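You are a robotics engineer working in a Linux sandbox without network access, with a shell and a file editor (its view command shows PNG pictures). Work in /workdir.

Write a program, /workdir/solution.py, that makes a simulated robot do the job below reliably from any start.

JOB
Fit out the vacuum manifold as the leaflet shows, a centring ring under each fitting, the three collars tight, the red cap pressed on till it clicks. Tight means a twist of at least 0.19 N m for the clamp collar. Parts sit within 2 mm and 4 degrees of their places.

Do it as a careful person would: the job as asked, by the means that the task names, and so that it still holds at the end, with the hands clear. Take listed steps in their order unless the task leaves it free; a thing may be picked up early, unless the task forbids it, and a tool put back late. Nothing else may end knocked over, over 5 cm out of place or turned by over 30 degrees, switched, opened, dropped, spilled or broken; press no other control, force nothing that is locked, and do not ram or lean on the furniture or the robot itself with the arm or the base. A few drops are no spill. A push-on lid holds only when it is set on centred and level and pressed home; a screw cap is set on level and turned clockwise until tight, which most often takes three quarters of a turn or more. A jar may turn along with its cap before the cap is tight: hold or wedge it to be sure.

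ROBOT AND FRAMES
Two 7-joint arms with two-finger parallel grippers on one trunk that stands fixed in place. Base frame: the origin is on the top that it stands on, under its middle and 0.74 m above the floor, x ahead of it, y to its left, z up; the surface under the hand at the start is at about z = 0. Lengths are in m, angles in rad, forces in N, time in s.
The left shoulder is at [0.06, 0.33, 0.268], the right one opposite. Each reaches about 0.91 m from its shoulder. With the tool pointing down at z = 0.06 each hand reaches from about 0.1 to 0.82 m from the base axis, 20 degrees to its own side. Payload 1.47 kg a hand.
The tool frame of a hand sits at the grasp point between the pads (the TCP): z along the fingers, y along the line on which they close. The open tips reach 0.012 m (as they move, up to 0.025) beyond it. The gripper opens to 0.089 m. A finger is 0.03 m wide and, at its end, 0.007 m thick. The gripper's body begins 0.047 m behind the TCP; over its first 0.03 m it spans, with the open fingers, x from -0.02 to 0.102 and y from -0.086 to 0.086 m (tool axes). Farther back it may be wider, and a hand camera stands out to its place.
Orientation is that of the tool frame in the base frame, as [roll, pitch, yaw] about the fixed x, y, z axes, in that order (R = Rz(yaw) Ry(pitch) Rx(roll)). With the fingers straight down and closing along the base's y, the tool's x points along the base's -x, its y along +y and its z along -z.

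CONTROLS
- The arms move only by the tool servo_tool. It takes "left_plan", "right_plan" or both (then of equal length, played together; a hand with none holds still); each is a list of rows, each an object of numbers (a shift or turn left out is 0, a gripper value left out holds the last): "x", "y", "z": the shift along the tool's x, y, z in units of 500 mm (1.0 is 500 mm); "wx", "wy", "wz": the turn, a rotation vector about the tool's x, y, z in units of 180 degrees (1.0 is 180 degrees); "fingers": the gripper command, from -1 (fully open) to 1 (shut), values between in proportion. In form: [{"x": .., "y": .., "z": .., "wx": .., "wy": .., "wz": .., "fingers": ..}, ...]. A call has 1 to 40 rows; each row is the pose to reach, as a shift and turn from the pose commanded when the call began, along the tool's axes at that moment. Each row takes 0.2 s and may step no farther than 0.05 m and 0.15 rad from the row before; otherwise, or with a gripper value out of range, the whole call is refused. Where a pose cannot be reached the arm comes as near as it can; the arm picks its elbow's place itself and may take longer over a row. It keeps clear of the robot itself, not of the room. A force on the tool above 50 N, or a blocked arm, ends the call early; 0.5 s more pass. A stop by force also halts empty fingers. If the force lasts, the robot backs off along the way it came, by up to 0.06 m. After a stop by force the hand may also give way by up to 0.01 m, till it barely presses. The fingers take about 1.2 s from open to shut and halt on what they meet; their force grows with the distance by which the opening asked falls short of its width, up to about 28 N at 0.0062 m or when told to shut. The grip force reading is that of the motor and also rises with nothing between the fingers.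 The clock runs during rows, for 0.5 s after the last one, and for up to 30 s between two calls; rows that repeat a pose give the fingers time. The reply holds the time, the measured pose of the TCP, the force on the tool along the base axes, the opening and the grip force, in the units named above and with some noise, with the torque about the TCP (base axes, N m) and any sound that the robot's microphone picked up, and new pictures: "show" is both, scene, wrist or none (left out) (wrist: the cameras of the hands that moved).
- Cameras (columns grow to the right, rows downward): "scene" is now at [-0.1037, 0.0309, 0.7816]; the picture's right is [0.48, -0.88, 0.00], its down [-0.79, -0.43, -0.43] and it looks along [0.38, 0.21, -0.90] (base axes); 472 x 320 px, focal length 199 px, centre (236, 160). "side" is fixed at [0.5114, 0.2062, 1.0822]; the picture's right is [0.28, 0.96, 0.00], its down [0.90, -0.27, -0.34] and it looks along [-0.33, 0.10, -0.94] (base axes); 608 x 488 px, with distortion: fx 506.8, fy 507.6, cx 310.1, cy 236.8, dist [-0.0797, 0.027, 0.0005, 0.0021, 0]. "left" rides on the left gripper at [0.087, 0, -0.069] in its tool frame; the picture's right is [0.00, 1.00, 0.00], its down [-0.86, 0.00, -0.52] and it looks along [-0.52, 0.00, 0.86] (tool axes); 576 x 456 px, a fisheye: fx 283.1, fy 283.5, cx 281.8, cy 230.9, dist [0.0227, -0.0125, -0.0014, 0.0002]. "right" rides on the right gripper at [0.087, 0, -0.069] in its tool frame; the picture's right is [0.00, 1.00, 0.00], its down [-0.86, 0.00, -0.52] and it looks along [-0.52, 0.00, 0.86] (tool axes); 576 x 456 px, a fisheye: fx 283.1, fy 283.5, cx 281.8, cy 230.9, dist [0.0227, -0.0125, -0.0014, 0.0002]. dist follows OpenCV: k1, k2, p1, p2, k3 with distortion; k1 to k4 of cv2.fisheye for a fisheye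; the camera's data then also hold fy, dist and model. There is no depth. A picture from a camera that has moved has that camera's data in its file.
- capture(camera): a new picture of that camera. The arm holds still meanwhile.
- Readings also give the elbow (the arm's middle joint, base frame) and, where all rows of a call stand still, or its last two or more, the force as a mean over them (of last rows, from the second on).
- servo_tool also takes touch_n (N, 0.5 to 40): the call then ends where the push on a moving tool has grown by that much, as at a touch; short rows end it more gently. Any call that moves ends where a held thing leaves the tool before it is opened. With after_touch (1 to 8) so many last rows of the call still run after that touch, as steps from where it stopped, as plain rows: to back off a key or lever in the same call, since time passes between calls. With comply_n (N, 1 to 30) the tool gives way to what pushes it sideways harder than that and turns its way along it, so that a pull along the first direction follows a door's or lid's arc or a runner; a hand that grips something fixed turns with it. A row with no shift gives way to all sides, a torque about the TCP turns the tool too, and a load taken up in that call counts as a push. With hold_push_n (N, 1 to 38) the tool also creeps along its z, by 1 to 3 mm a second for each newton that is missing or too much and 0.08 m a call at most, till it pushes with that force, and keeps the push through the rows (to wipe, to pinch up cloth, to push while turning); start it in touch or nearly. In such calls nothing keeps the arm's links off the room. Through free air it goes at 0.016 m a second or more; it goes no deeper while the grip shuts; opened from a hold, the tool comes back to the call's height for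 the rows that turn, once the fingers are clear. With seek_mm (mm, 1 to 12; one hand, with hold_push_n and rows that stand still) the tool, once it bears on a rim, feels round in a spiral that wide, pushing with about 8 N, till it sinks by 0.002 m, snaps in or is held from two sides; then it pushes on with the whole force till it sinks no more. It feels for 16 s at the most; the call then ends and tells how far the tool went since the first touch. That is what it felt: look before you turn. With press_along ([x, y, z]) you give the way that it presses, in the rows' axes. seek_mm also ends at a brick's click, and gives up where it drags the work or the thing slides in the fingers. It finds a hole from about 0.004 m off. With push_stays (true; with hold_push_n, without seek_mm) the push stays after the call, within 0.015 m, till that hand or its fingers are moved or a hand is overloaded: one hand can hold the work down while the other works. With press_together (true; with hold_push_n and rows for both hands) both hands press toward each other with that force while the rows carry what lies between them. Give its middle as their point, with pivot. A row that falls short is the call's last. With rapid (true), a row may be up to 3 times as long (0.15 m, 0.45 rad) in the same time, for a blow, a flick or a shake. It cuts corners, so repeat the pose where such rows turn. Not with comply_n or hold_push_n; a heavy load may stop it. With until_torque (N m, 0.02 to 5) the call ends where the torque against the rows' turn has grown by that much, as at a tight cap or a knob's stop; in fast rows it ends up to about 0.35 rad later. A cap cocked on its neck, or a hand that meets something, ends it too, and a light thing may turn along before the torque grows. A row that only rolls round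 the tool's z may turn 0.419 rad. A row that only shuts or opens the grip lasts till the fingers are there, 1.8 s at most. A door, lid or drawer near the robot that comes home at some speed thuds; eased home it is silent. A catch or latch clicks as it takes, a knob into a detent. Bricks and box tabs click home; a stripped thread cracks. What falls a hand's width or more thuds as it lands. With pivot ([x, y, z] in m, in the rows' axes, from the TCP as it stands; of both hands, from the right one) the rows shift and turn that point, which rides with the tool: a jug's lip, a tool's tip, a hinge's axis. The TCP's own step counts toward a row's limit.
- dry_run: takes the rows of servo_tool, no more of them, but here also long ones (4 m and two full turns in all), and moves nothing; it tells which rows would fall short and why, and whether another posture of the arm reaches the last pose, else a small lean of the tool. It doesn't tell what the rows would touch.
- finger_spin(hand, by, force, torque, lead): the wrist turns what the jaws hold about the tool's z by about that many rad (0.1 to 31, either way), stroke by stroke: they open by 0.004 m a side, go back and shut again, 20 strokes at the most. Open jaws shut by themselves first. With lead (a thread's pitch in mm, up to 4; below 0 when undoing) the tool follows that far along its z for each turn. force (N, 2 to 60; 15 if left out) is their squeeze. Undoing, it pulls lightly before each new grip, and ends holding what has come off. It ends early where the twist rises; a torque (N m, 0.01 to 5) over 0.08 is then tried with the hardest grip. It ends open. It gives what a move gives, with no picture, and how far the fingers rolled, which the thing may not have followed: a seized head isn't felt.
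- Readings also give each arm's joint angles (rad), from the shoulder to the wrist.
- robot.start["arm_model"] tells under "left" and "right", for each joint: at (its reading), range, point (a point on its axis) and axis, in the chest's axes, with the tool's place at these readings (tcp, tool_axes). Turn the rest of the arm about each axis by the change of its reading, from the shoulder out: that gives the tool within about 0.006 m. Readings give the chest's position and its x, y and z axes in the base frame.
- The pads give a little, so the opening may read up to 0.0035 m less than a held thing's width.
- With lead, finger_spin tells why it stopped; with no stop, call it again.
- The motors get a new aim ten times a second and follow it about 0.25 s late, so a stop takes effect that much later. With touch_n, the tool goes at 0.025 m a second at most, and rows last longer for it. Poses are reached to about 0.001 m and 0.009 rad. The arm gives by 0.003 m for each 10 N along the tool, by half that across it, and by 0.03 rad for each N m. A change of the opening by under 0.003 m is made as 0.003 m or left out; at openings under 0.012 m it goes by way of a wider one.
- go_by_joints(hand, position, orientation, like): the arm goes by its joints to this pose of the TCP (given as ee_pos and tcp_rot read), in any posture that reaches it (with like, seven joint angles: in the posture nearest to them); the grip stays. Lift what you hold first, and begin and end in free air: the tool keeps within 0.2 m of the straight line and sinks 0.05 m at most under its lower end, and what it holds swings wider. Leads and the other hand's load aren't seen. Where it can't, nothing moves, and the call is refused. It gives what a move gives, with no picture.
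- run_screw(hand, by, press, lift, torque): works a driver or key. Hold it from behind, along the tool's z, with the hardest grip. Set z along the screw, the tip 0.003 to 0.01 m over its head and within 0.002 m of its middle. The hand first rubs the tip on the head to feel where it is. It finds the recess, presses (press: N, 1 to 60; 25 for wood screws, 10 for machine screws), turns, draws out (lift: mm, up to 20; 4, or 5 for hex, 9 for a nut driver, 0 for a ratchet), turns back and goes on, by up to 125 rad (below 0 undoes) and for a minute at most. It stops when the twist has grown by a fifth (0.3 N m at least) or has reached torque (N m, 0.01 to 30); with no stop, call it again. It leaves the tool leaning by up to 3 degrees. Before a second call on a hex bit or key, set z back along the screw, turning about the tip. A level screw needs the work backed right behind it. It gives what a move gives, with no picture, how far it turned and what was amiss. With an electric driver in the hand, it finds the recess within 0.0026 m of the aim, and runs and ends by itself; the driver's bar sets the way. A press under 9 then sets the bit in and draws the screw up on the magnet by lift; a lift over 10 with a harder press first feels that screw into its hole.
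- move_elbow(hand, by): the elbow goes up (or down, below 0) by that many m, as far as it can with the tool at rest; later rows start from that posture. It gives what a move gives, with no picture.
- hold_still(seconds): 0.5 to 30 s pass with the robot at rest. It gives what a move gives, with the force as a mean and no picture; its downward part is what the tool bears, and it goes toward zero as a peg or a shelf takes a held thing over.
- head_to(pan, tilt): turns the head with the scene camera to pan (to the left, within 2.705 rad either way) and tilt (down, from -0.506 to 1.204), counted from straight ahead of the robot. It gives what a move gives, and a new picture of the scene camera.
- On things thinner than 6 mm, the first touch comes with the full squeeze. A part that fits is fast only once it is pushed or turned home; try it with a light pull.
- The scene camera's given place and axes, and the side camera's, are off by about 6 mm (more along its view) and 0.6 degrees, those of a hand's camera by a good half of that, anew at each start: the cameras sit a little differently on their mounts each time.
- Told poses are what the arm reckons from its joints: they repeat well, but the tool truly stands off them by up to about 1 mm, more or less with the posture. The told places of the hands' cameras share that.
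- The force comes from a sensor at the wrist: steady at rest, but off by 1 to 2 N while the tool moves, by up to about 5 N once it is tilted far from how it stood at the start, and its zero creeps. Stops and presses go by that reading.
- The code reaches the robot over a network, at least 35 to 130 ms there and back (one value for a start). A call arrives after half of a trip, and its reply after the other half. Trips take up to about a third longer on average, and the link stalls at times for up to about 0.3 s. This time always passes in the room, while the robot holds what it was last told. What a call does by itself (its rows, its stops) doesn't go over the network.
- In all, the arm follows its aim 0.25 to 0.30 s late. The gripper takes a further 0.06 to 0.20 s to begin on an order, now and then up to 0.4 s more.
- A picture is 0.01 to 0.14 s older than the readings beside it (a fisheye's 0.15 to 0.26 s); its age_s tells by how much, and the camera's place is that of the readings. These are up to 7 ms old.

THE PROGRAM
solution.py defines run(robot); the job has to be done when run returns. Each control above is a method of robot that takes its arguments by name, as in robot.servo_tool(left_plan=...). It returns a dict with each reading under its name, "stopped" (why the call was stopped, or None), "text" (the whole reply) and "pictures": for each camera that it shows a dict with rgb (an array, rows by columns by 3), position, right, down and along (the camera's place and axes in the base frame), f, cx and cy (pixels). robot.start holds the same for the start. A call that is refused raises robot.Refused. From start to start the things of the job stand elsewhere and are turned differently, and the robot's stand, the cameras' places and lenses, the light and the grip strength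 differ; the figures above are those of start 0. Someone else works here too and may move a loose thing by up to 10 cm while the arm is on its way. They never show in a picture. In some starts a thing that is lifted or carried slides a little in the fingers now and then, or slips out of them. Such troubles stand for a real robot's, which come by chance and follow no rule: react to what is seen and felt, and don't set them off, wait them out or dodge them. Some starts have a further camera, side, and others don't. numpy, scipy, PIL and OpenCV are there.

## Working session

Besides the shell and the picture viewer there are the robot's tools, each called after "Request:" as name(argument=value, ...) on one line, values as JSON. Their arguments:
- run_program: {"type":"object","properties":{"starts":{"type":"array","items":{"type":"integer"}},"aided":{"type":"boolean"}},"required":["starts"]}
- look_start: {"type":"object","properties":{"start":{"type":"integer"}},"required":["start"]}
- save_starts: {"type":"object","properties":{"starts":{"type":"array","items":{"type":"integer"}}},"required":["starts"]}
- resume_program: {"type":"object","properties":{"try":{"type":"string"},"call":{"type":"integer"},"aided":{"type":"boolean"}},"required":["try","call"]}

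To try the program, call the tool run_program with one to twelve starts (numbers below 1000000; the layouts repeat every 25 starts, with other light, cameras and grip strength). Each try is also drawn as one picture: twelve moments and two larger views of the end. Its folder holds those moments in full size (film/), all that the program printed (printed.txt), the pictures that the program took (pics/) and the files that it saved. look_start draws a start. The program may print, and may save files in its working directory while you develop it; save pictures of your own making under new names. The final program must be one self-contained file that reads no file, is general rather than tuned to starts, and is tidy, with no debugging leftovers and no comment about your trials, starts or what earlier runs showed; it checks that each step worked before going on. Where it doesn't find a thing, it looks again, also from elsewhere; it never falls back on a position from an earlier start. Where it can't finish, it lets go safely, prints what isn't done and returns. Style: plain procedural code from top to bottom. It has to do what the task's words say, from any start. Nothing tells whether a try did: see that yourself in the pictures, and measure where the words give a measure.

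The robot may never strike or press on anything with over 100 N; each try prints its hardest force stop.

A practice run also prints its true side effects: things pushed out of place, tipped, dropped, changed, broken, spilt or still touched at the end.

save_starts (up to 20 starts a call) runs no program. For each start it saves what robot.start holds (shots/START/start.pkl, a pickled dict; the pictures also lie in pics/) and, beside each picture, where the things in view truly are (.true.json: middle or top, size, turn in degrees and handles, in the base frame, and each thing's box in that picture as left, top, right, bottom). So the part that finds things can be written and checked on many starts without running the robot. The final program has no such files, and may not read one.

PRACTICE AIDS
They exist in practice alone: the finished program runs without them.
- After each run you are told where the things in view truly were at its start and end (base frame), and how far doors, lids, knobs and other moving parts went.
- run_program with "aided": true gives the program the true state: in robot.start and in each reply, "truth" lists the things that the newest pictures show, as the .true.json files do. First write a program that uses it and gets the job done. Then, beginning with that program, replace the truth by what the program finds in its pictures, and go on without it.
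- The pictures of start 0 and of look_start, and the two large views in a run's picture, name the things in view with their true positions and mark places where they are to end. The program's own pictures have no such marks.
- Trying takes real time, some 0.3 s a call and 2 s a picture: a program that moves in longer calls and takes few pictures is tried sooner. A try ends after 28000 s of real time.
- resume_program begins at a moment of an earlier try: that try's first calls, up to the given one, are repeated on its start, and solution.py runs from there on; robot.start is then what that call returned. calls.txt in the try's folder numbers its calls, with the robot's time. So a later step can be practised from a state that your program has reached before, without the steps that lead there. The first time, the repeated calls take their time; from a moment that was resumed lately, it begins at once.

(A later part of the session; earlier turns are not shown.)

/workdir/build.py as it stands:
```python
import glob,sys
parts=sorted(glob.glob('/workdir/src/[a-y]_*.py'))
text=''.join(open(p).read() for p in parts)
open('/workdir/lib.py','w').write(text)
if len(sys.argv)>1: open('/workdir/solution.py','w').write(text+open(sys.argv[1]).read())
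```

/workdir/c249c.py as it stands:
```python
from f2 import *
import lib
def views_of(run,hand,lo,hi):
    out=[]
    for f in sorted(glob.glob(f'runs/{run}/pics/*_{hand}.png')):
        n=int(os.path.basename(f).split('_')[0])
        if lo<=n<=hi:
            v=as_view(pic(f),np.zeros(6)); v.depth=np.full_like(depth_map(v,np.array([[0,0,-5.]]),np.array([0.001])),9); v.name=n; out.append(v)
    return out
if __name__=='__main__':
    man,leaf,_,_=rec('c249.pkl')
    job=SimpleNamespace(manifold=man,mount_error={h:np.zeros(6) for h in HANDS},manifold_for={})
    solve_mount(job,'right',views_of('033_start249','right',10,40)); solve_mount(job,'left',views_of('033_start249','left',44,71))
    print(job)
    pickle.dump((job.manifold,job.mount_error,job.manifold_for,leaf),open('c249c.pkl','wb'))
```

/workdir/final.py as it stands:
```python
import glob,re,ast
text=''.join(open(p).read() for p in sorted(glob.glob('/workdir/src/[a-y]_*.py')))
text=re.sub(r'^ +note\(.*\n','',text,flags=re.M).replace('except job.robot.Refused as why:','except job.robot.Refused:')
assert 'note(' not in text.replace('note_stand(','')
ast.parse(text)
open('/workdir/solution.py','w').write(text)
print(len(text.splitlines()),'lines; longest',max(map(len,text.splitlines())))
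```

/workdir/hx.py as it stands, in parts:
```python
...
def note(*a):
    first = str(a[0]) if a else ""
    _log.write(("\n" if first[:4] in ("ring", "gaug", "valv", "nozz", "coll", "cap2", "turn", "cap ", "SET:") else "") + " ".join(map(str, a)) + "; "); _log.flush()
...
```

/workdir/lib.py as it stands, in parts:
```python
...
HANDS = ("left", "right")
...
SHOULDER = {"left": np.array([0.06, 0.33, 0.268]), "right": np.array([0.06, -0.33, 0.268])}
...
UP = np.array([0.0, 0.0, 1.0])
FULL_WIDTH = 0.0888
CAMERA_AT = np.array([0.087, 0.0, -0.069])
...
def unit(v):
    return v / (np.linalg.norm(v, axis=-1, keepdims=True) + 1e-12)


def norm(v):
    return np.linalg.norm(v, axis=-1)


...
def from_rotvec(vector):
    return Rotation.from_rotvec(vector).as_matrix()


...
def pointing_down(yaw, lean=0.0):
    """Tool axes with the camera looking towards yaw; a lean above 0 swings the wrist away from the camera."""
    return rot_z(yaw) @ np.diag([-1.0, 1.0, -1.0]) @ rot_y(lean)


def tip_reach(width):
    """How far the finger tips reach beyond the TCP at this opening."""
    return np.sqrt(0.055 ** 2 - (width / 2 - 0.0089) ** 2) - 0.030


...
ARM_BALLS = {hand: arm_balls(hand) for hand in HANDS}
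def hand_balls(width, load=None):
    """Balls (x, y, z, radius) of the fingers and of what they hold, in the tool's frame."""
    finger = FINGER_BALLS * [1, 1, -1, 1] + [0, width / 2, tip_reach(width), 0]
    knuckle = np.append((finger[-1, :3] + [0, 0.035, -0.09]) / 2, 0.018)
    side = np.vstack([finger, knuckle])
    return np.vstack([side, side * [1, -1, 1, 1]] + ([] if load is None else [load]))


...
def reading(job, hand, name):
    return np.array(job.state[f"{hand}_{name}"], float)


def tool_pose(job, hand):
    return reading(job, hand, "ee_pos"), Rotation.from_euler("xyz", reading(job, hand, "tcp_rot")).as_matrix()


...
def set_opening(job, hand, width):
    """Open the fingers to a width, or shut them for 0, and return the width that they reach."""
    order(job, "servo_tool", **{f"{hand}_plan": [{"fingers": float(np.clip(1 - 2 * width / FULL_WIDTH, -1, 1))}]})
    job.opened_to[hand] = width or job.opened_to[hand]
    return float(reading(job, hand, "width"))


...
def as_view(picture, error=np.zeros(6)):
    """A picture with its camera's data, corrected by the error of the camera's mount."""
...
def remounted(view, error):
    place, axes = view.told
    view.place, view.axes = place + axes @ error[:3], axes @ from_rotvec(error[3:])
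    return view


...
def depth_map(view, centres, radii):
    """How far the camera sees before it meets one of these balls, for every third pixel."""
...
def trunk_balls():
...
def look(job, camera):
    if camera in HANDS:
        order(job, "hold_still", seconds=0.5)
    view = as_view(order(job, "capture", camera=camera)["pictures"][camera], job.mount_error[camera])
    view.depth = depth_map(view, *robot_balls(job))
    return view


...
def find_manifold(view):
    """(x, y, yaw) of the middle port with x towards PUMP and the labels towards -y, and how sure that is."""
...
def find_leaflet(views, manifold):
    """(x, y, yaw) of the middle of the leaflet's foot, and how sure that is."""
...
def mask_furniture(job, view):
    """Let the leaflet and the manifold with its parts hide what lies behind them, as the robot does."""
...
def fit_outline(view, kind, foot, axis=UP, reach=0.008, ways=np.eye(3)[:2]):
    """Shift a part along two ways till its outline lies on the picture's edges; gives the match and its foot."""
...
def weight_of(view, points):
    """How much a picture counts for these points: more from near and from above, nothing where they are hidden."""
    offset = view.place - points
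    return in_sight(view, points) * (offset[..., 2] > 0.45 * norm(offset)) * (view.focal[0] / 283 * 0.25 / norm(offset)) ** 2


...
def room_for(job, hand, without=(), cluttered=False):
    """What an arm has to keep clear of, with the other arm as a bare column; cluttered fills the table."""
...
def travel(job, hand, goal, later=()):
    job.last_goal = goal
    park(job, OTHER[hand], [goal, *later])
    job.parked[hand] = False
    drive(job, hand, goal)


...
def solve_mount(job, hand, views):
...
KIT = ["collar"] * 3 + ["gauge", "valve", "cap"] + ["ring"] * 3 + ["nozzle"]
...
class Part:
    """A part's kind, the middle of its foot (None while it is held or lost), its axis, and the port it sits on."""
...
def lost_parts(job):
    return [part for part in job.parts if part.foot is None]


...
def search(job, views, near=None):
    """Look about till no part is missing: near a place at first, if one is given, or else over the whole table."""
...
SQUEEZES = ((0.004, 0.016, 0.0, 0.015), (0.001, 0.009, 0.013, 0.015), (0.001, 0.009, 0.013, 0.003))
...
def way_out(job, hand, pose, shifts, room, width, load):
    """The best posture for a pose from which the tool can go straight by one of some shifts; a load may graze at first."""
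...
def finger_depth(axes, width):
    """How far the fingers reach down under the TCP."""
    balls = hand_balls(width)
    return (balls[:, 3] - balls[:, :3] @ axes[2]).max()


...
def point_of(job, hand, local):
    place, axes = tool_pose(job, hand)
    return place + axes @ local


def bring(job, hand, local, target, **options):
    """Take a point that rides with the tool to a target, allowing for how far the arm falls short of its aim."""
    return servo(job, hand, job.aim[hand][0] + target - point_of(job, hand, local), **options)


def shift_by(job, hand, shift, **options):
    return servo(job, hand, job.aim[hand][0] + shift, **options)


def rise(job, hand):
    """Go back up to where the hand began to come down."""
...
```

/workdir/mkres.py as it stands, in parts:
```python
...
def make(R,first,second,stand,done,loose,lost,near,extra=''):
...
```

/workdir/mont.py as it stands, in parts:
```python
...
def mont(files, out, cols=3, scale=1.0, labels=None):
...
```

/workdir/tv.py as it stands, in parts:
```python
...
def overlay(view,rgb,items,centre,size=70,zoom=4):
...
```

```bash
cd /workdir && sed 's/\["[a-z]* joints allow[^]]*\]"\]//' runs/039_start301/log.txt | cut -c1-420 | head -n 40
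```

```text
v1 v2 v3 inspect 0.59/2 [ 108.8 -265.8   -0.6] [ 0.  0. 10.]; v4 witness 0.60; 0.59 -0.6; <<push>> True; way left [ 108.8 -265.8    0. ] [ 148.  -294.3   30.2] [-62.2  62.2   0. ] [ 6.4 -7.1 -3.1 -6.4 -7.1  3.1 -4.3  0.  -9. ] [1.  0.9 0.4 1.3 0.1 1.  0.4]; 
  push left aim [ 147.4 -294.4   30.1] at [ 156.3 -294.3   47.4] tips [ 145.7 -294.2   25.6] F [0.6 0.1 0.1] None ["left hand out of reach, approached as far as the arm can: row 20 (row 20: the arm would meet the robot's body; short by 0.005 m and 0.0 rad)", "left joints allow a turn about the tool's z of: [0.175, -0.175]"]; 
  push left aim [ 196.3 -294.3  130.2] at [ 196.1 -294.2  130.6] tips [ 185.5 -294.2  108.8] F [-0.2  0.2  0.2] None ; 
SET: the ring could not be pushed out of its corner; v5 v6 v7 inspect 0.57/2 [ 109.3 -264.7   -0.2] [ 0.  0. 10.]; v8 witness 0.50; 0.55 -0.7; <<push>> True; way left [ 108.8 -265.2    0. ] [ 147.9 -293.7   30.2] [-62.2  62.2   0. ] [ 6.4 -7.1 -3.1 -6.4 -7.1  3.1 -4.3  0.  -9. ] [ 1.5  0.9 -0.3  1.3  0.7  1.2  0.1]; 
  push left aim [ 147.7 -293.8   30.3] at [ 156.2 -293.8   47.9] tips [ 145.6 -293.8   26. ] F [0.2 0.2 0.3] None ["left hand out of reach, approached as far as the arm can: row 20 (row 20: the arm would meet the robot's body; short by 0.005 m and 0.0 rad)", "left joints allow a turn about the tool's z of: [0.873, -0.175]"]; 
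  push left aim [ 196.2 -293.7  130.2] at [ 195.7 -293.2  129.7] tips [ 185.1 -293.2  107.8] F [-0.1  0.1  0. ] None ; 
SET: the ring could not be pushed out of its corner; v9 v10 v11 inspect 0.57/2 [ 109.4 -264.6    0.1] [ 0.  0. 10.]; v12 witness 0.49; 0.55 -0.9; <<push>> True; way left [ 108.9 -265.1    0. ] [ 148.  -293.7   30.2] [-62.2  62.2   0. ] [ 6.4 -7.1 -3.1 -6.4 -7.1  3.1 -4.3  0.  -9. ] [ 0.6  1.3  1.1  1.3 -0.7  1.2  0.8]; 
  push left aim [ 148.2 -293.6   30.6] at [ 156.6 -293.8   46.6] tips [ 146.  -293.8   24.8] F [ 0.6 -0.3  0.6] None ["left hand out of reach, approached as far as the arm can: row 20 (row 20: the arm would meet the robot's body; short by 0.004 m and 0.0 rad)", "left joints allow a turn about the tool's z of: [0.873, -0.175]"]; 
  push left aim [ 196.3 -293.7  130.2] at [ 195.1 -293.5  130.9] tips [ 184.5 -293.5  109.1] F [ 0.7 -0.2  0.2] None ; 
SET: the ring could not be pushed out of its corner; v13 v14 v15 inspect 0.57/2 [ 109.2 -264.9   -0. ] [ 0.  0. 10.]; v16 witness 0.49; 0.55 -1.0; <<push>> True; way left [ 108.7 -265.4    0. ] [ 147.8 -293.9   30.2] [-62.2  62.2   0. ] [-6.4  7.1  3.1  6.4  7.1 -3.1 -4.3  0.  -9. ] [ 0.9  1.   0.6  1.3 -0.1  1.  -2.6]; 
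  push left aim [ 148.3 -293.4   30.7] at [ 156.  -293.1   46.9] tips [ 145.5 -293.    25. ] F [0.4 0.  0.4] None ["left hand out of reach, approached as far as the arm can: row 20 (row 20: the arm would meet the robot's body; short by 0.004 m and 0.0 rad)", "left joints allow a turn about the tool's z of: [0.698, -0.175]"]; 
  push left aim [ 196.1 -293.9  130.2] at [ 196.2 -294.1  130.4] tips [ 185.7 -294.1  108.5] F [0.5 0.  0.1] None ; 
SET: the ring could not be pushed out of its corner; v17 v18 v19 inspect 0.56/2 [ 109.1 -264.7   -0.1] [ 0.  0. 10.]; v20 witness 0.48; 0.54 -0.6; <<push>> True; way left [ 108.6 -265.2    0. ] [ 147.7 -293.8   30.2] [-62.2  62.2   0. ] [-6.4  7.1  3.1  6.4  7.1 -3.1 -4.3  0.  -9. ] [ 0.6  1.3  1.1  1.3 -0.7  1.2 -2.3]; 
  push left aim [ 147.6 -294.2   30.5] at [ 155.9 -294.6   47.4] tips [ 145.4 -294.6   25.5] F [0.6 0.  0.1] None ["left hand out of reach, approached as far as the arm can: row 20 (row 20: the arm would meet the robot's body; short by 0.004 m and 0.0 rad)", "left joints allow a turn about the tool's z of: [0.349, -0.175]"]; 
  push left aim [ 196.  -293.8  130.2] at [ 196.2 -293.6  130.9] tips [ 185.6 -293.6  109. ] F [ 0.1 -0.1  0. ] None ; 
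SET: the ring could not be pushed out of its corner; v21 v22 v23 inspect 0.59/2 [ 109.2 -264.8   -0. ] [ 0.  0. 10.]; v24 witness 0.51; 0.56 -0.5; <<push>> True; way left [ 108.7 -265.3    0. ] [ 147.8 -293.9   30.2] [-62.2  62.2   0. ] [-6.4  7.1  3.1  6.4  7.1 -3.1 -4.3  0.  -9. ] [ 1.3  0.9 -0.   1.3  0.5  1.1 -2.9]; 
  push left aim [ 147.9 -295.1   30.2] at [ 155.7 -295.    47. ] tips [ 145.2 -294.9   25.1] F [ 0.7 -0.1  0.3] None ["left hand out of reach, approached as far as the arm can: row 20 (row 20: the arm would meet the robot's body; short by 0.004 m and 0.0 rad)", "left joints allow a turn about the tool's z of: [0.175, -0.349]"]; 
  push left aim [ 196.1 -293.9  130.2] at [ 196.6 -292.5  129.7] tips [ 186.1 -292.4  107.8] F [ 0.4 -0.1  0.1] None ; 
SET: the ring could not be pushed out of its corner; v25 v26 v27 inspect 0.57/2 [ 109.5 -264.7    0. ] [ 0.  0. 10.]; v28 witness 0.49; 0.55 -0.5; <<push>> True; way left [ 109.  -265.2    0. ] [ 153.1 -280.1   29.5] [-76.2  44.    0. ] [ 8.2 -5.2 -2.2 -4.3 -8.2  3.8 -3.8 -2.2 -9. ] [ 0.7  0.8  0.7  1.7 -0.1  0.6  0.7]; 
  push left aim [ 153.  -280.7   30. ] at [ 153.  -280.7   30.1] tips [ 143.8 -286.     8.3] F [ 0.7 -0.1  0.2] None ; 
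  push left aim [  76.7 -236.7   30. ] at [ 153.  -280.6   30.3] tips [ 143.8 -285.9    8.5] F [0.6 0.  0.2] None ["left hand out of reach, approached as far as the arm can: row 2 (row 2: the arm would meet the robot's body; short by 0.006 m and 0.0 rad)", "left joints allow a turn about the tool's z of: [0.0, -2.094]"]; 
  push left aim [ 153.  -280.7   30. ] at [ 152.9 -280.7   30.3] tips [ 143.7 -286.     8.5] F [ 0.3 -0.3  0.3] None ; 
  push left aim [ 194.9 -256.   129.5] at [ 194.4 -255.6  129.1] tips [ 185.2 -260.9  107.3] F [ 0.3 -0.4  0.2] None ; 
SET: the ring could not be pushed out of its corner; v29 v30 v31 inspect 0.55/2 [ 109.1 -265.    -0.5] [ 0.  0. 10.]; v32 witness 0.49; 0.53 -0.5; <<push>> True; way left [ 108.6 -265.     0. ] [ 152.8 -279.9   29.5] [-76.2  44.    0. ] [ 8.2 -5.2 -2.2 -4.3 -8.2  3.8 -3.8 -2.2 -9. ] [1.2 0.7 0.1 1.7 0.6 0.7 0.3]; 
  push left aim [ 153.2 -280.2   29. ] at [ 154.1 -279.7   30.4] tips [ 145.  -285.     8.5] F [ 0.5 -0.1  0.2] None ; 
  push left aim [  77.  -236.2   29. ] at [ 153.2 -279.2   30.4] tips [ 144.1 -284.5    8.5] F [ 0.7 -0.1  0. ] None ["left hand out of reach, approached as far as the arm can: row 2 (row 2: the arm would meet the robot's body; short by 0.005 m and 0.0 rad)", "left joints allow a turn about the tool's z of: [0.0, -2.094]"]; 
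  push left aim [ 153.2 -280.2   29. ] at [ 153.  -280.5   30.2] tips [ 143.8 -285.8    8.4] F [0.5 0.1 0.3] None ; 
  push left aim [ 194.6 -255.8  129.5] at [ 194.8 -256.   130.1] tips [ 185.7 -261.4  108.3] F [0.5 0.2 0.2] None ; 
SET: the ring could not be pushed out of its corner; v33 v34 v35 inspect 0.58/2 [ 109.4 -264.9   -0.2] [ 0.  0. 10.]; v36 witness 0.49; 0.55 -0.7; <<push>> True; way left [ 108.9 -264.9    0. ] [ 153.1 -279.8   29.5] [-76.2  44.    0. ] [-8.2  5.2  2.2  4.3  8.2 -3.8 -3.8 -2.2 -9. ] [ 0.7  0.9  0.8  1.7 -0.2  0.6 -2.3]; 
  push left aim [ 152.9 -279.5   29.7] at [ 153.5 -279.7   30. ] tips [ 144.4 -285.     8.1] F [0.5 0.2 0. ] None ; 
  push left aim [  76.7 -235.5   29.7] at [ 153.4 -279.6   30.2] tips [ 144.3 -284.9    8.3] F [0.5 0.2 0. ] None ["left hand out of reach, approached as far as the arm can: row 2 (row 2: the arm would meet the robot's body; short by 0.006 m and 0.0 rad)", "left joints allow a turn about the tool's z of: [0.0, -0.524]"]; 
  push left aim [ 152.9 -279.5   29.7] at [ 153.4 -279.6   30.1] tips [ 144.3 -284.9    8.2] F [0.5 0.2 0. ] None ; 
  push left aim [ 194.9 -255.7  129.5] at [ 194.8 -255.7  129.7] tips [ 185.7 -261.   107.8] F [ 0.4  0.3 -0.1] None ; 
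SET: the ring could not be pushed out of its corner; v37 v38 v39 inspect 0.59/2 [ 109.2 -265.    -0.2] [ 0.  0. 10.]; v40 witness 0.51; 0.56 -0.7; <<push>> True; way left [ 108.7 -265.     0. ] [ 152.8 -280.    29.5] [-76.2  44.    0. ] [-8.2  5.2  2.2  4.3  8.2 -3.8 -3.8 -2.2 -9. ] [ 1.1  0.7  0.3  1.7  0.4  0.7 -2.7]; 
  push left aim [ 152.8 -279.6   29.6] at [ 152.9 -279.    30.3] tips [ 143.8 -284.2    8.4] F [ 0.6  0.7 -0.1] None ; 
  push left aim [  76.6 -235.6   29.6] at [ 153.2 -279.    30.6] tips [ 144.1 -284.2    8.7] F [ 0.6  0.7 -0.1] None ["left hand out of reach, approached as far as the arm can: row 2 (row 2: the arm would meet the robot's body; short by 0.006 m and 0.0 rad)", "left joints allow a turn about the tool's z of: [0.0, -0.524]"]; 
  push left aim [ 152.8 -279.6   29.6] at [ 153.2 -279.    30.5] tips [ 144.1 -284.2    8.6] F [ 0.7  0.7 -0.1] None ; 
  push left aim [ 194.7 -255.8  129.5] at [ 195.1 -255.6  130.8] tips [ 186.  -260.9  108.9] F [ 0.7  0.2 -0.3] None ; 
SET: the ring could not be pushed out of its corner; v41 v42 v43 inspect 0.58/2 [ 109.  -264.7   -0.2] [ 0.  0. 10.]; v44 witness 0.50; 0.56 -0.7; <<push>> True; way left [ 108.5 -265.2    0. ] [ 147.6 -293.7   30.2] [-62.2  62.2   0. ] [ 6.4 -7.1 -3.1 -6.4 -7.1  3.1 -4.3  0.  -9. ] [-2.4 -1.2 -2.2  1.3 -0.5  1.1  0.7]; 
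  push left aim [ 148.3 -295.4   32.4] at [ 156.3 -295.3   48.2] tips [ 145.7 -295.3   26.4] F [ 0.8  0.8 -0.4] None ["left hand out of reach, approached as far as the arm can: row 20 (row 20: the arm would meet the robot's body; short by 0.007 m and 0.0 rad)", "left joints allow a turn about the tool's z of: [0.175, 0.0]"]; 
```

```bash
cd /workdir && python3 build.py && ls runs/036_start309/pics/*.png | sed 's/.*\///;s/.png//' | sort -n | head -n 95 | tr '\n' ' ' && cat > c309.py <<'E'
from c249c import *
lib.note=lambda *a:None
R='036_start309'
sv=as_view(pic(sorted(glob.glob(f'runs/{R}/pics/*_scene.png'))[1]),np.zeros(6)); sv.depth=np.full_like(depth_map(sv,np.array([[0,0,-5.]]),np.array([0.001])),9)
s,man=find_manifold(sv); _,leaf=find_leaflet([sv],man)
job=SimpleNamespace(manifold=man,leaflet=leaf,mount_error={h:np.zeros(6) for h in HANDS},manifold_for={},parts=[Part(k) for k in KIT],stand=None,berth=0.015)
solve_mount(job,'right',views_of(R,'right',10,40)); solve_mount(job,'left',views_of(R,'left',43,72))
CAMAX=np.array([[0,1,0],[-0.857,0,-0.515],[-0.515,0,0.857]]).T
V={};H={}
for h in HANDS:
    for v in views_of(R,h,10,420):
        p,a=v.told; T=a@CAMAX.T; o=p-T@CAMERA_AT
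        B=np.vstack([hand_balls(FULL_WIDTH),ARM_BALLS[h][ARM_BALLS[h][:,0]==7][:,1:]])
        B=B[norm(B[:,:3]-CAMERA_AT)>B[:,3]+0.015]
        remounted(v,job.mount_error[h]); tb=trunk_balls()
        v.depth=depth_map(v,np.vstack([o+B[:,:3]@T.T,tb[:,:3]]),np.append(B[:,3],tb[:,3])); V[v.name]=mask_furniture(job,v);H[v.name]=h
N=np.array([0.544,0.592,0])
if __name__=='__main__':
  ims=[];labs=[];print()
  for n in sorted(V):
    v=V[n];w=float(weight_of(v,N+0.02*UP))
    if n>72:
        p,a=v.told;T=a@CAMAX.T;sl=0.45 if p[2]<0.22 else 0.3;d=T@[-np.sin(sl),0,np.cos(sl)]
        print(n,'%.2f'%p[2],(100*(p+d*(0.01-p[2])/d[2]))[:2].round().astype(int).tolist(),'w%.1f m%.2f'%(w,fit_outline(v,'nozzle',N,reach=0.004)[0]) if w>0.2 else '',end=' | ')
    if w>0.45: ims.append(overlay(v,pic(f'runs/{R}/pics/{n:03d}_{H[n]}.png')['rgb'],[],N+0.02*UP,size=70,zoom=1.4));labs.append(n)
  mont(ims[:12],'m309.png',6,1.0,labs)
E
python3 c309.py
```

```text
000_left 000_right 000_scene 000_side 006_scene 011_right 015_right 019_right 023_right 026_right 030_right 033_right 037_right 044_left 047_left 051_left 054_left 058_left 061_left 065_left 068_left 073_left 077_left 093_right 101_right 107_left 113_left 117_left 120_left 124_left 131_left 137_left 140_left 144_left 147_left 150_left 158_left 166_left 170_left 178_right 184_left 187_left 190_left 194_left 201_right 208_left 211_left 215_left 218_left 221_left 229_right 237_left 242_left 249_right 255_left 259_right 263_right 268_left 274_right 281_left 287_right 291_right 294_right 298_right 301_right 304_right 307_right 310_right 315_left 318_left 322_left 325_left 328_left 331_left 334_left 337_left 341_left 344_left 352_left 357_right 367_left 372_left 376_left 382_left 388_left 394_left 404_left 409_left 414_left 420_left 428_left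 433_left 438_left 444_left 452_left 
73 0.29 [44, 87] w0.3 m0.30 | 77 0.23 [69, 58]  | 93 0.29 [-34, 8]  | 101 0.29 [18, -34]  | 107 0.23 [-10, 49]  | 113 0.23 [71, 25]  | 117 0.18 [40, 52]  | 120 0.18 [41, 52]  | 124 0.19 [40, 52] w1.2 m0.40 | 131 0.29 [-16, 26]  | 137 0.18 [47, 54] w2.1 m0.52 | 140 0.18 [47, 54] w1.4 m0.40 | 144 0.19 [47, 54] w1.2 m0.44 | 147 0.18 [54, 59] w1.8 m0.02 | 150 0.18 [54, 59] w1.8 m0.01 | 158 0.23 [-11, -17]  | 166 0.23 [74, 36]  | 170 0.29 [58, 73] w0.7 m0.02 | 178 0.29 [49, 14]  | 184 0.18 [50, 68] w1.3 m0.01 | 187 0.18 [51, 68] w1.2 m0.03 | 190 0.18 [46, 52] w1.8 m0.01 | 194 0.18 [46, 52] w1.4 m0.01 | 201 0.29 [-27, -6]  | 208 0.18 [35, 49]  | 211 0.18 [35, 49]  | 215 0.20 [36, 51] w0.7 m0.01 | 218 0.18 [41, 52] w1.4 m0.01 | 221 0.18 [42, 52] w1.2 m0.01 | 229 0.29 [36, -1]  | 237 0.20 [23, -12]  | 242 0.20 [24, -22]  | 249 0.23 [25, -10]  | 255 0.29 [54, 18]  | 259 0.29 [42, 5]  | 263 0.29 [29, -9]  | 268 0.29 [45, 76] w0.5 m0.02 | 274 0.23 [-1, -48]  | 281 0.31 [75, 34] w0.3 m0.03 | 287 0.33 [27, 25]  | 291 0.21 [27, 24]  | 294 0.33 [26, 23]  | 298 0.21 [24, 22]  | 301 0.33 [24, 23]  | 304 0.21 [23, 24]  | 307 0.33 [23, 26]  | 310 0.21 [24, 27]  | 315 0.21 [27, 25]  | 318 0.33 [26, 26]  | 322 0.21 [25, 27]  | 325 0.33 [24, 26]  | 328 0.21 [23, 25]  | 331 0.33 [23, 24]  | 334 0.21 [24, 22]  | 337 0.33 [26, 23]  | 341 0.29 [44, 87] w0.3 m0.03 | 344 0.23 [69, 58]  | 352 0.29 [-33, 5]  | 357 0.29 [18, -34]  | 367 0.23 [-11, -17]  | 372 0.23 [71, 25]  | 376 0.20 [34, 49]  | 382 0.11 [36, 53]  | 388 0.26 [32, 31]  | 394 0.17 [32, 31]  | 404 0.26 [32, 31]  | 409 0.20 [41, 51] w1.5 m0.02 | 414 0.11 [43, 55]  | 420 0.26 [26, 25]  | 
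```

View /workdir/m309.png

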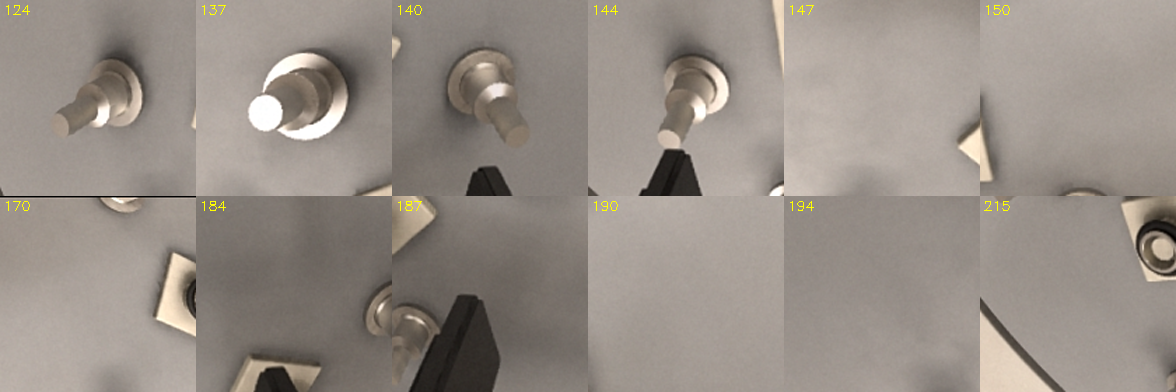

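```bash
cd /workdir && cat > mkdrag.py <<'E'
from mkres import *
EXTRA='''

def work_through(job):
    ring = lost_parts(job)[0]
    search(job, [], job.last_seen)
    job.margin, job.slack, job.graze, job.berth = SQUEEZES[1]
    u = unit((ring.foot - SHOULDER["right"]) * [1, 1, 0]); t = np.cross(UP, u); tips = tip_reach(0) * UP
    hand = "left"
    for lean, out in ((0.45, 0.006), (0.45, 0.008), (0.45, 0.010), (0.45, 0.012)):
        ways = []
        for flip in (1, -1):
            axes = from_rotvec(lean * t) @ pointing_down(np.arctan2(t[1], t[0]) + (flip < 0) * np.pi)
            place = (ring.foot + out * u - axes @ tips) * [1, 1, 0] + (finger_depth(axes, 0) + 0.010 + 0.003) * UP
            way = way_out(job, hand, (place, axes), [axes[:, 2] * 0.1 / axes[2, 2]], room_for(job, hand, [ring]), 0.0, None)
            if way: way.place = place; ways.append(way)
        note("\\n try", lean, out, len(ways))
        if not ways: continue
        way = min(ways, key=lambda w: w.cost)
        set_opening(job, hand, 0); travel(job, hand, way.above, [way.near])
        job.back_out[hand] = job.aim[hand][0]
        def say(what, r): note("\\n  ", what, 1000 * point_of(job, hand, tips), "r", round(1000 * norm((point_of(job, hand, tips) - SHOULDER["right"])[:2]), 1), reading(job, hand, "force"), (r["stopped"] or "")[:50], "REACH" * ("out of reach" in r["text"]))
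        r = bring(job, hand, np.zeros(3), way.place, step=0.005, touch_n=5); say("over", r)
        if "out of reach" not in r["text"]:
            r = bring(job, hand, np.zeros(3), way.place - 0.008 * UP, step=0.001, touch_n=2); say("touch", r)
            if r["stopped"]:
                r = shift_by(job, hand, 0.02 * u + 0.03 * t, step=0.002, hold_push_n=3, press_along=(-UP @ way.axes).tolist()); say("drag", r)
                job.aim[hand] = tool_pose(job, hand)
                rise(job, hand); break
        rise(job, hand)
    look(job, hand)
'''
make('036_start301',('left',10,40),('right',44,70),[0.174,-0.073,np.radians(-11)],2,
 (("gauge",.038,-.112),("valve",.38,-.178),("nozzle",.091,.072),("collar",.533,-.366),("collar",.414,-.319),("collar",.289,-.428),("cap",.456,-.545)),'ring',[0.11,-0.266,0.05],EXTRA)
E
python3 mkdrag.py && python3 build.py hx.py
```

```text
(no output)
```

Request:
resume_program(try="036_start301", call=196)

```text
start 301: the program ran to its end; ended at 377 s after 24 calls; force stops 0; side effects: none; picture: runs/040_start301/film.png
truly, at the start (base frame, m): centring ring middle [0.105, -0.06, 0.021], turned -11.0 degrees; gauge head middle [0.038, -0.112, 0.035], turned 68.0 degrees; centring ring middle [0.174, -0.073, 0.021], turned -11.0 degrees; vent valve middle [0.38, -0.178, 0.028], turned -41.0 degrees; centring ring middle [0.243, -0.086, 0.021], turned -11.0 degrees; hose nozzle middle [0.091, 0.072, 0.027], turned 55.0 degrees; clamp collar middle [0.533, -0.366, 0.011], turned -134.0 degrees; clamp collar middle [0.414, -0.319, 0.011], turned 156.0 degrees; clamp collar middle [0.289, -0.428, 0.011], turned -149.0 degrees; dust cap middle [0.456, -0.545, 0.012], turned 48.0 degrees; leaflet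 middle [0.527, -0.029, 0.133], turned -57.0 degrees; ring stand middle [0.174, -0.073, 0.011], turned -11.0 degrees
truly, at the end (base frame, m): centring ring middle [0.11, -0.266, 0.005], turned -95.0 degrees; gauge head middle [0.038, -0.112, 0.035], turned 68.0 degrees; centring ring middle [0.186, -0.181, 0.076], turned 2.0 degrees; vent valve middle [0.38, -0.178, 0.028], turned -41.0 degrees; centring ring middle [0.25, -0.245, 0.076], turned -27.0 degrees; hose nozzle middle [0.091, 0.072, 0.027], turned 55.0 degrees; clamp collar middle [0.533, -0.366, 0.011], turned -134.0 degrees; clamp collar middle [0.414, -0.319, 0.011], turned 156.0 degrees; clamp collar middle [0.289, -0.428, 0.011], turned -149.0 degrees; dust cap middle [0.456, -0.545, 0.012], turned 48.0 degrees
Not done: ring on PUMP, gauge on GAUGE, valve on VENT, nozzle on PUMP, collar on GAUGE, collar on VENT, collar on PUMP, cap on PUMP.
```

```bash
cd /workdir && cut -c1-300 $(ls -d runs/0*_start301 | tail -n 1)/log.txt
```

```text
v1 v2 v3 inspect 0.60/2 [ 108.8 -266.    -0.5] [ 0.  0. 10.]; v4 witness 0.62; 0.60 -0.5; 
 try 0.45 0.006 0; 
 try 0.45 0.008 0; 
 try 0.45 0.01 0; 
 try 0.45 0.012 0; v5 
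```

```bash
cd /workdir && python3 final.py && python3 unused.py && cp solution.py final_041.py && wc -l solution.py && diff <(cat final_036.py) solution.py
```

```text
1923 lines; longest 126
unused top run
attrs never read {None}
1923 lines; over 130: 0 max 126
['            print(f"Setback: {trouble}.")', '            print(f"Setback: {trouble}.")', '        print(f"Giving up: {trouble}.")', '            print(f"Setback: {trouble}.")', '    print(f"Not done: {left}." if left else "The manifold is fitted out.")']
1923 solution.py
353c353
<     elif reply["stopped"]:
---
>     elif reply["stopped"] or "out of reach" in reply["text"]:
1465c1465
<     leans = [np.eye(3)] + [from_rotvec(lean * rot_z(yaw)[:, 0]) for lean in (0.3, 0.6) for yaw in YAWS[::3]]
---
>     leans = [np.eye(3)] + [from_rotvec(lean * rot_z(yaw)[:, 0]) for lean in (0.3, 0.45, 0.6) for yaw in YAWS[::2]]
1477,1479c1477,1481
<     for (_, _, place, axes, ahead), hand in itertools.product(sorted(options), HANDS):
<         way = way_out(job, hand, (place, axes), [axes[:, 2] * 0.1 / axes[2, 2], 0.1 * UP], room_for(job, hand), 0.0, None)
<         if way:
---
>     best = (np.inf, None)
>     for (cost, _, place, axes, ahead), hand in itertools.product(sorted(options), HANDS):
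>         lifts = [axes[:, 2] * 0.1 / axes[2, 2], 0.1 * UP]
>         way = cost + 1.5 < best[0] and way_out(job, hand, (place, axes), lifts, room_for(job, hand), 0.0, None)
>         if way and cost + way.cost < best[0]:
1484,1485c1486,1487
<                 return way
<     return None
---
>                 best = (cost + way.cost, way)
>     return best[1]
1686,1687c1688,1690
<     if not bring(job, hand, np.zeros(3), way.place, step=0.005, touch_n=5)["stopped"]:
<         behind = job.aim[hand][0]
---
>     bring(job, hand, np.zeros(3), way.place, step=0.005, touch_n=5)
>     behind, pushed = job.aim[hand][0], 0.0
>     if norm(tool_pose(job, hand)[0] - way.place) < 0.004:
1688a1692
>         pushed = norm(tool_pose(job, hand)[0] - way.place)
1690a1695,1696
>     if pushed < PUSH_LENGTH / 2:
>         raise Setback(f"the {part.kind} could not be pushed out of its corner")
```

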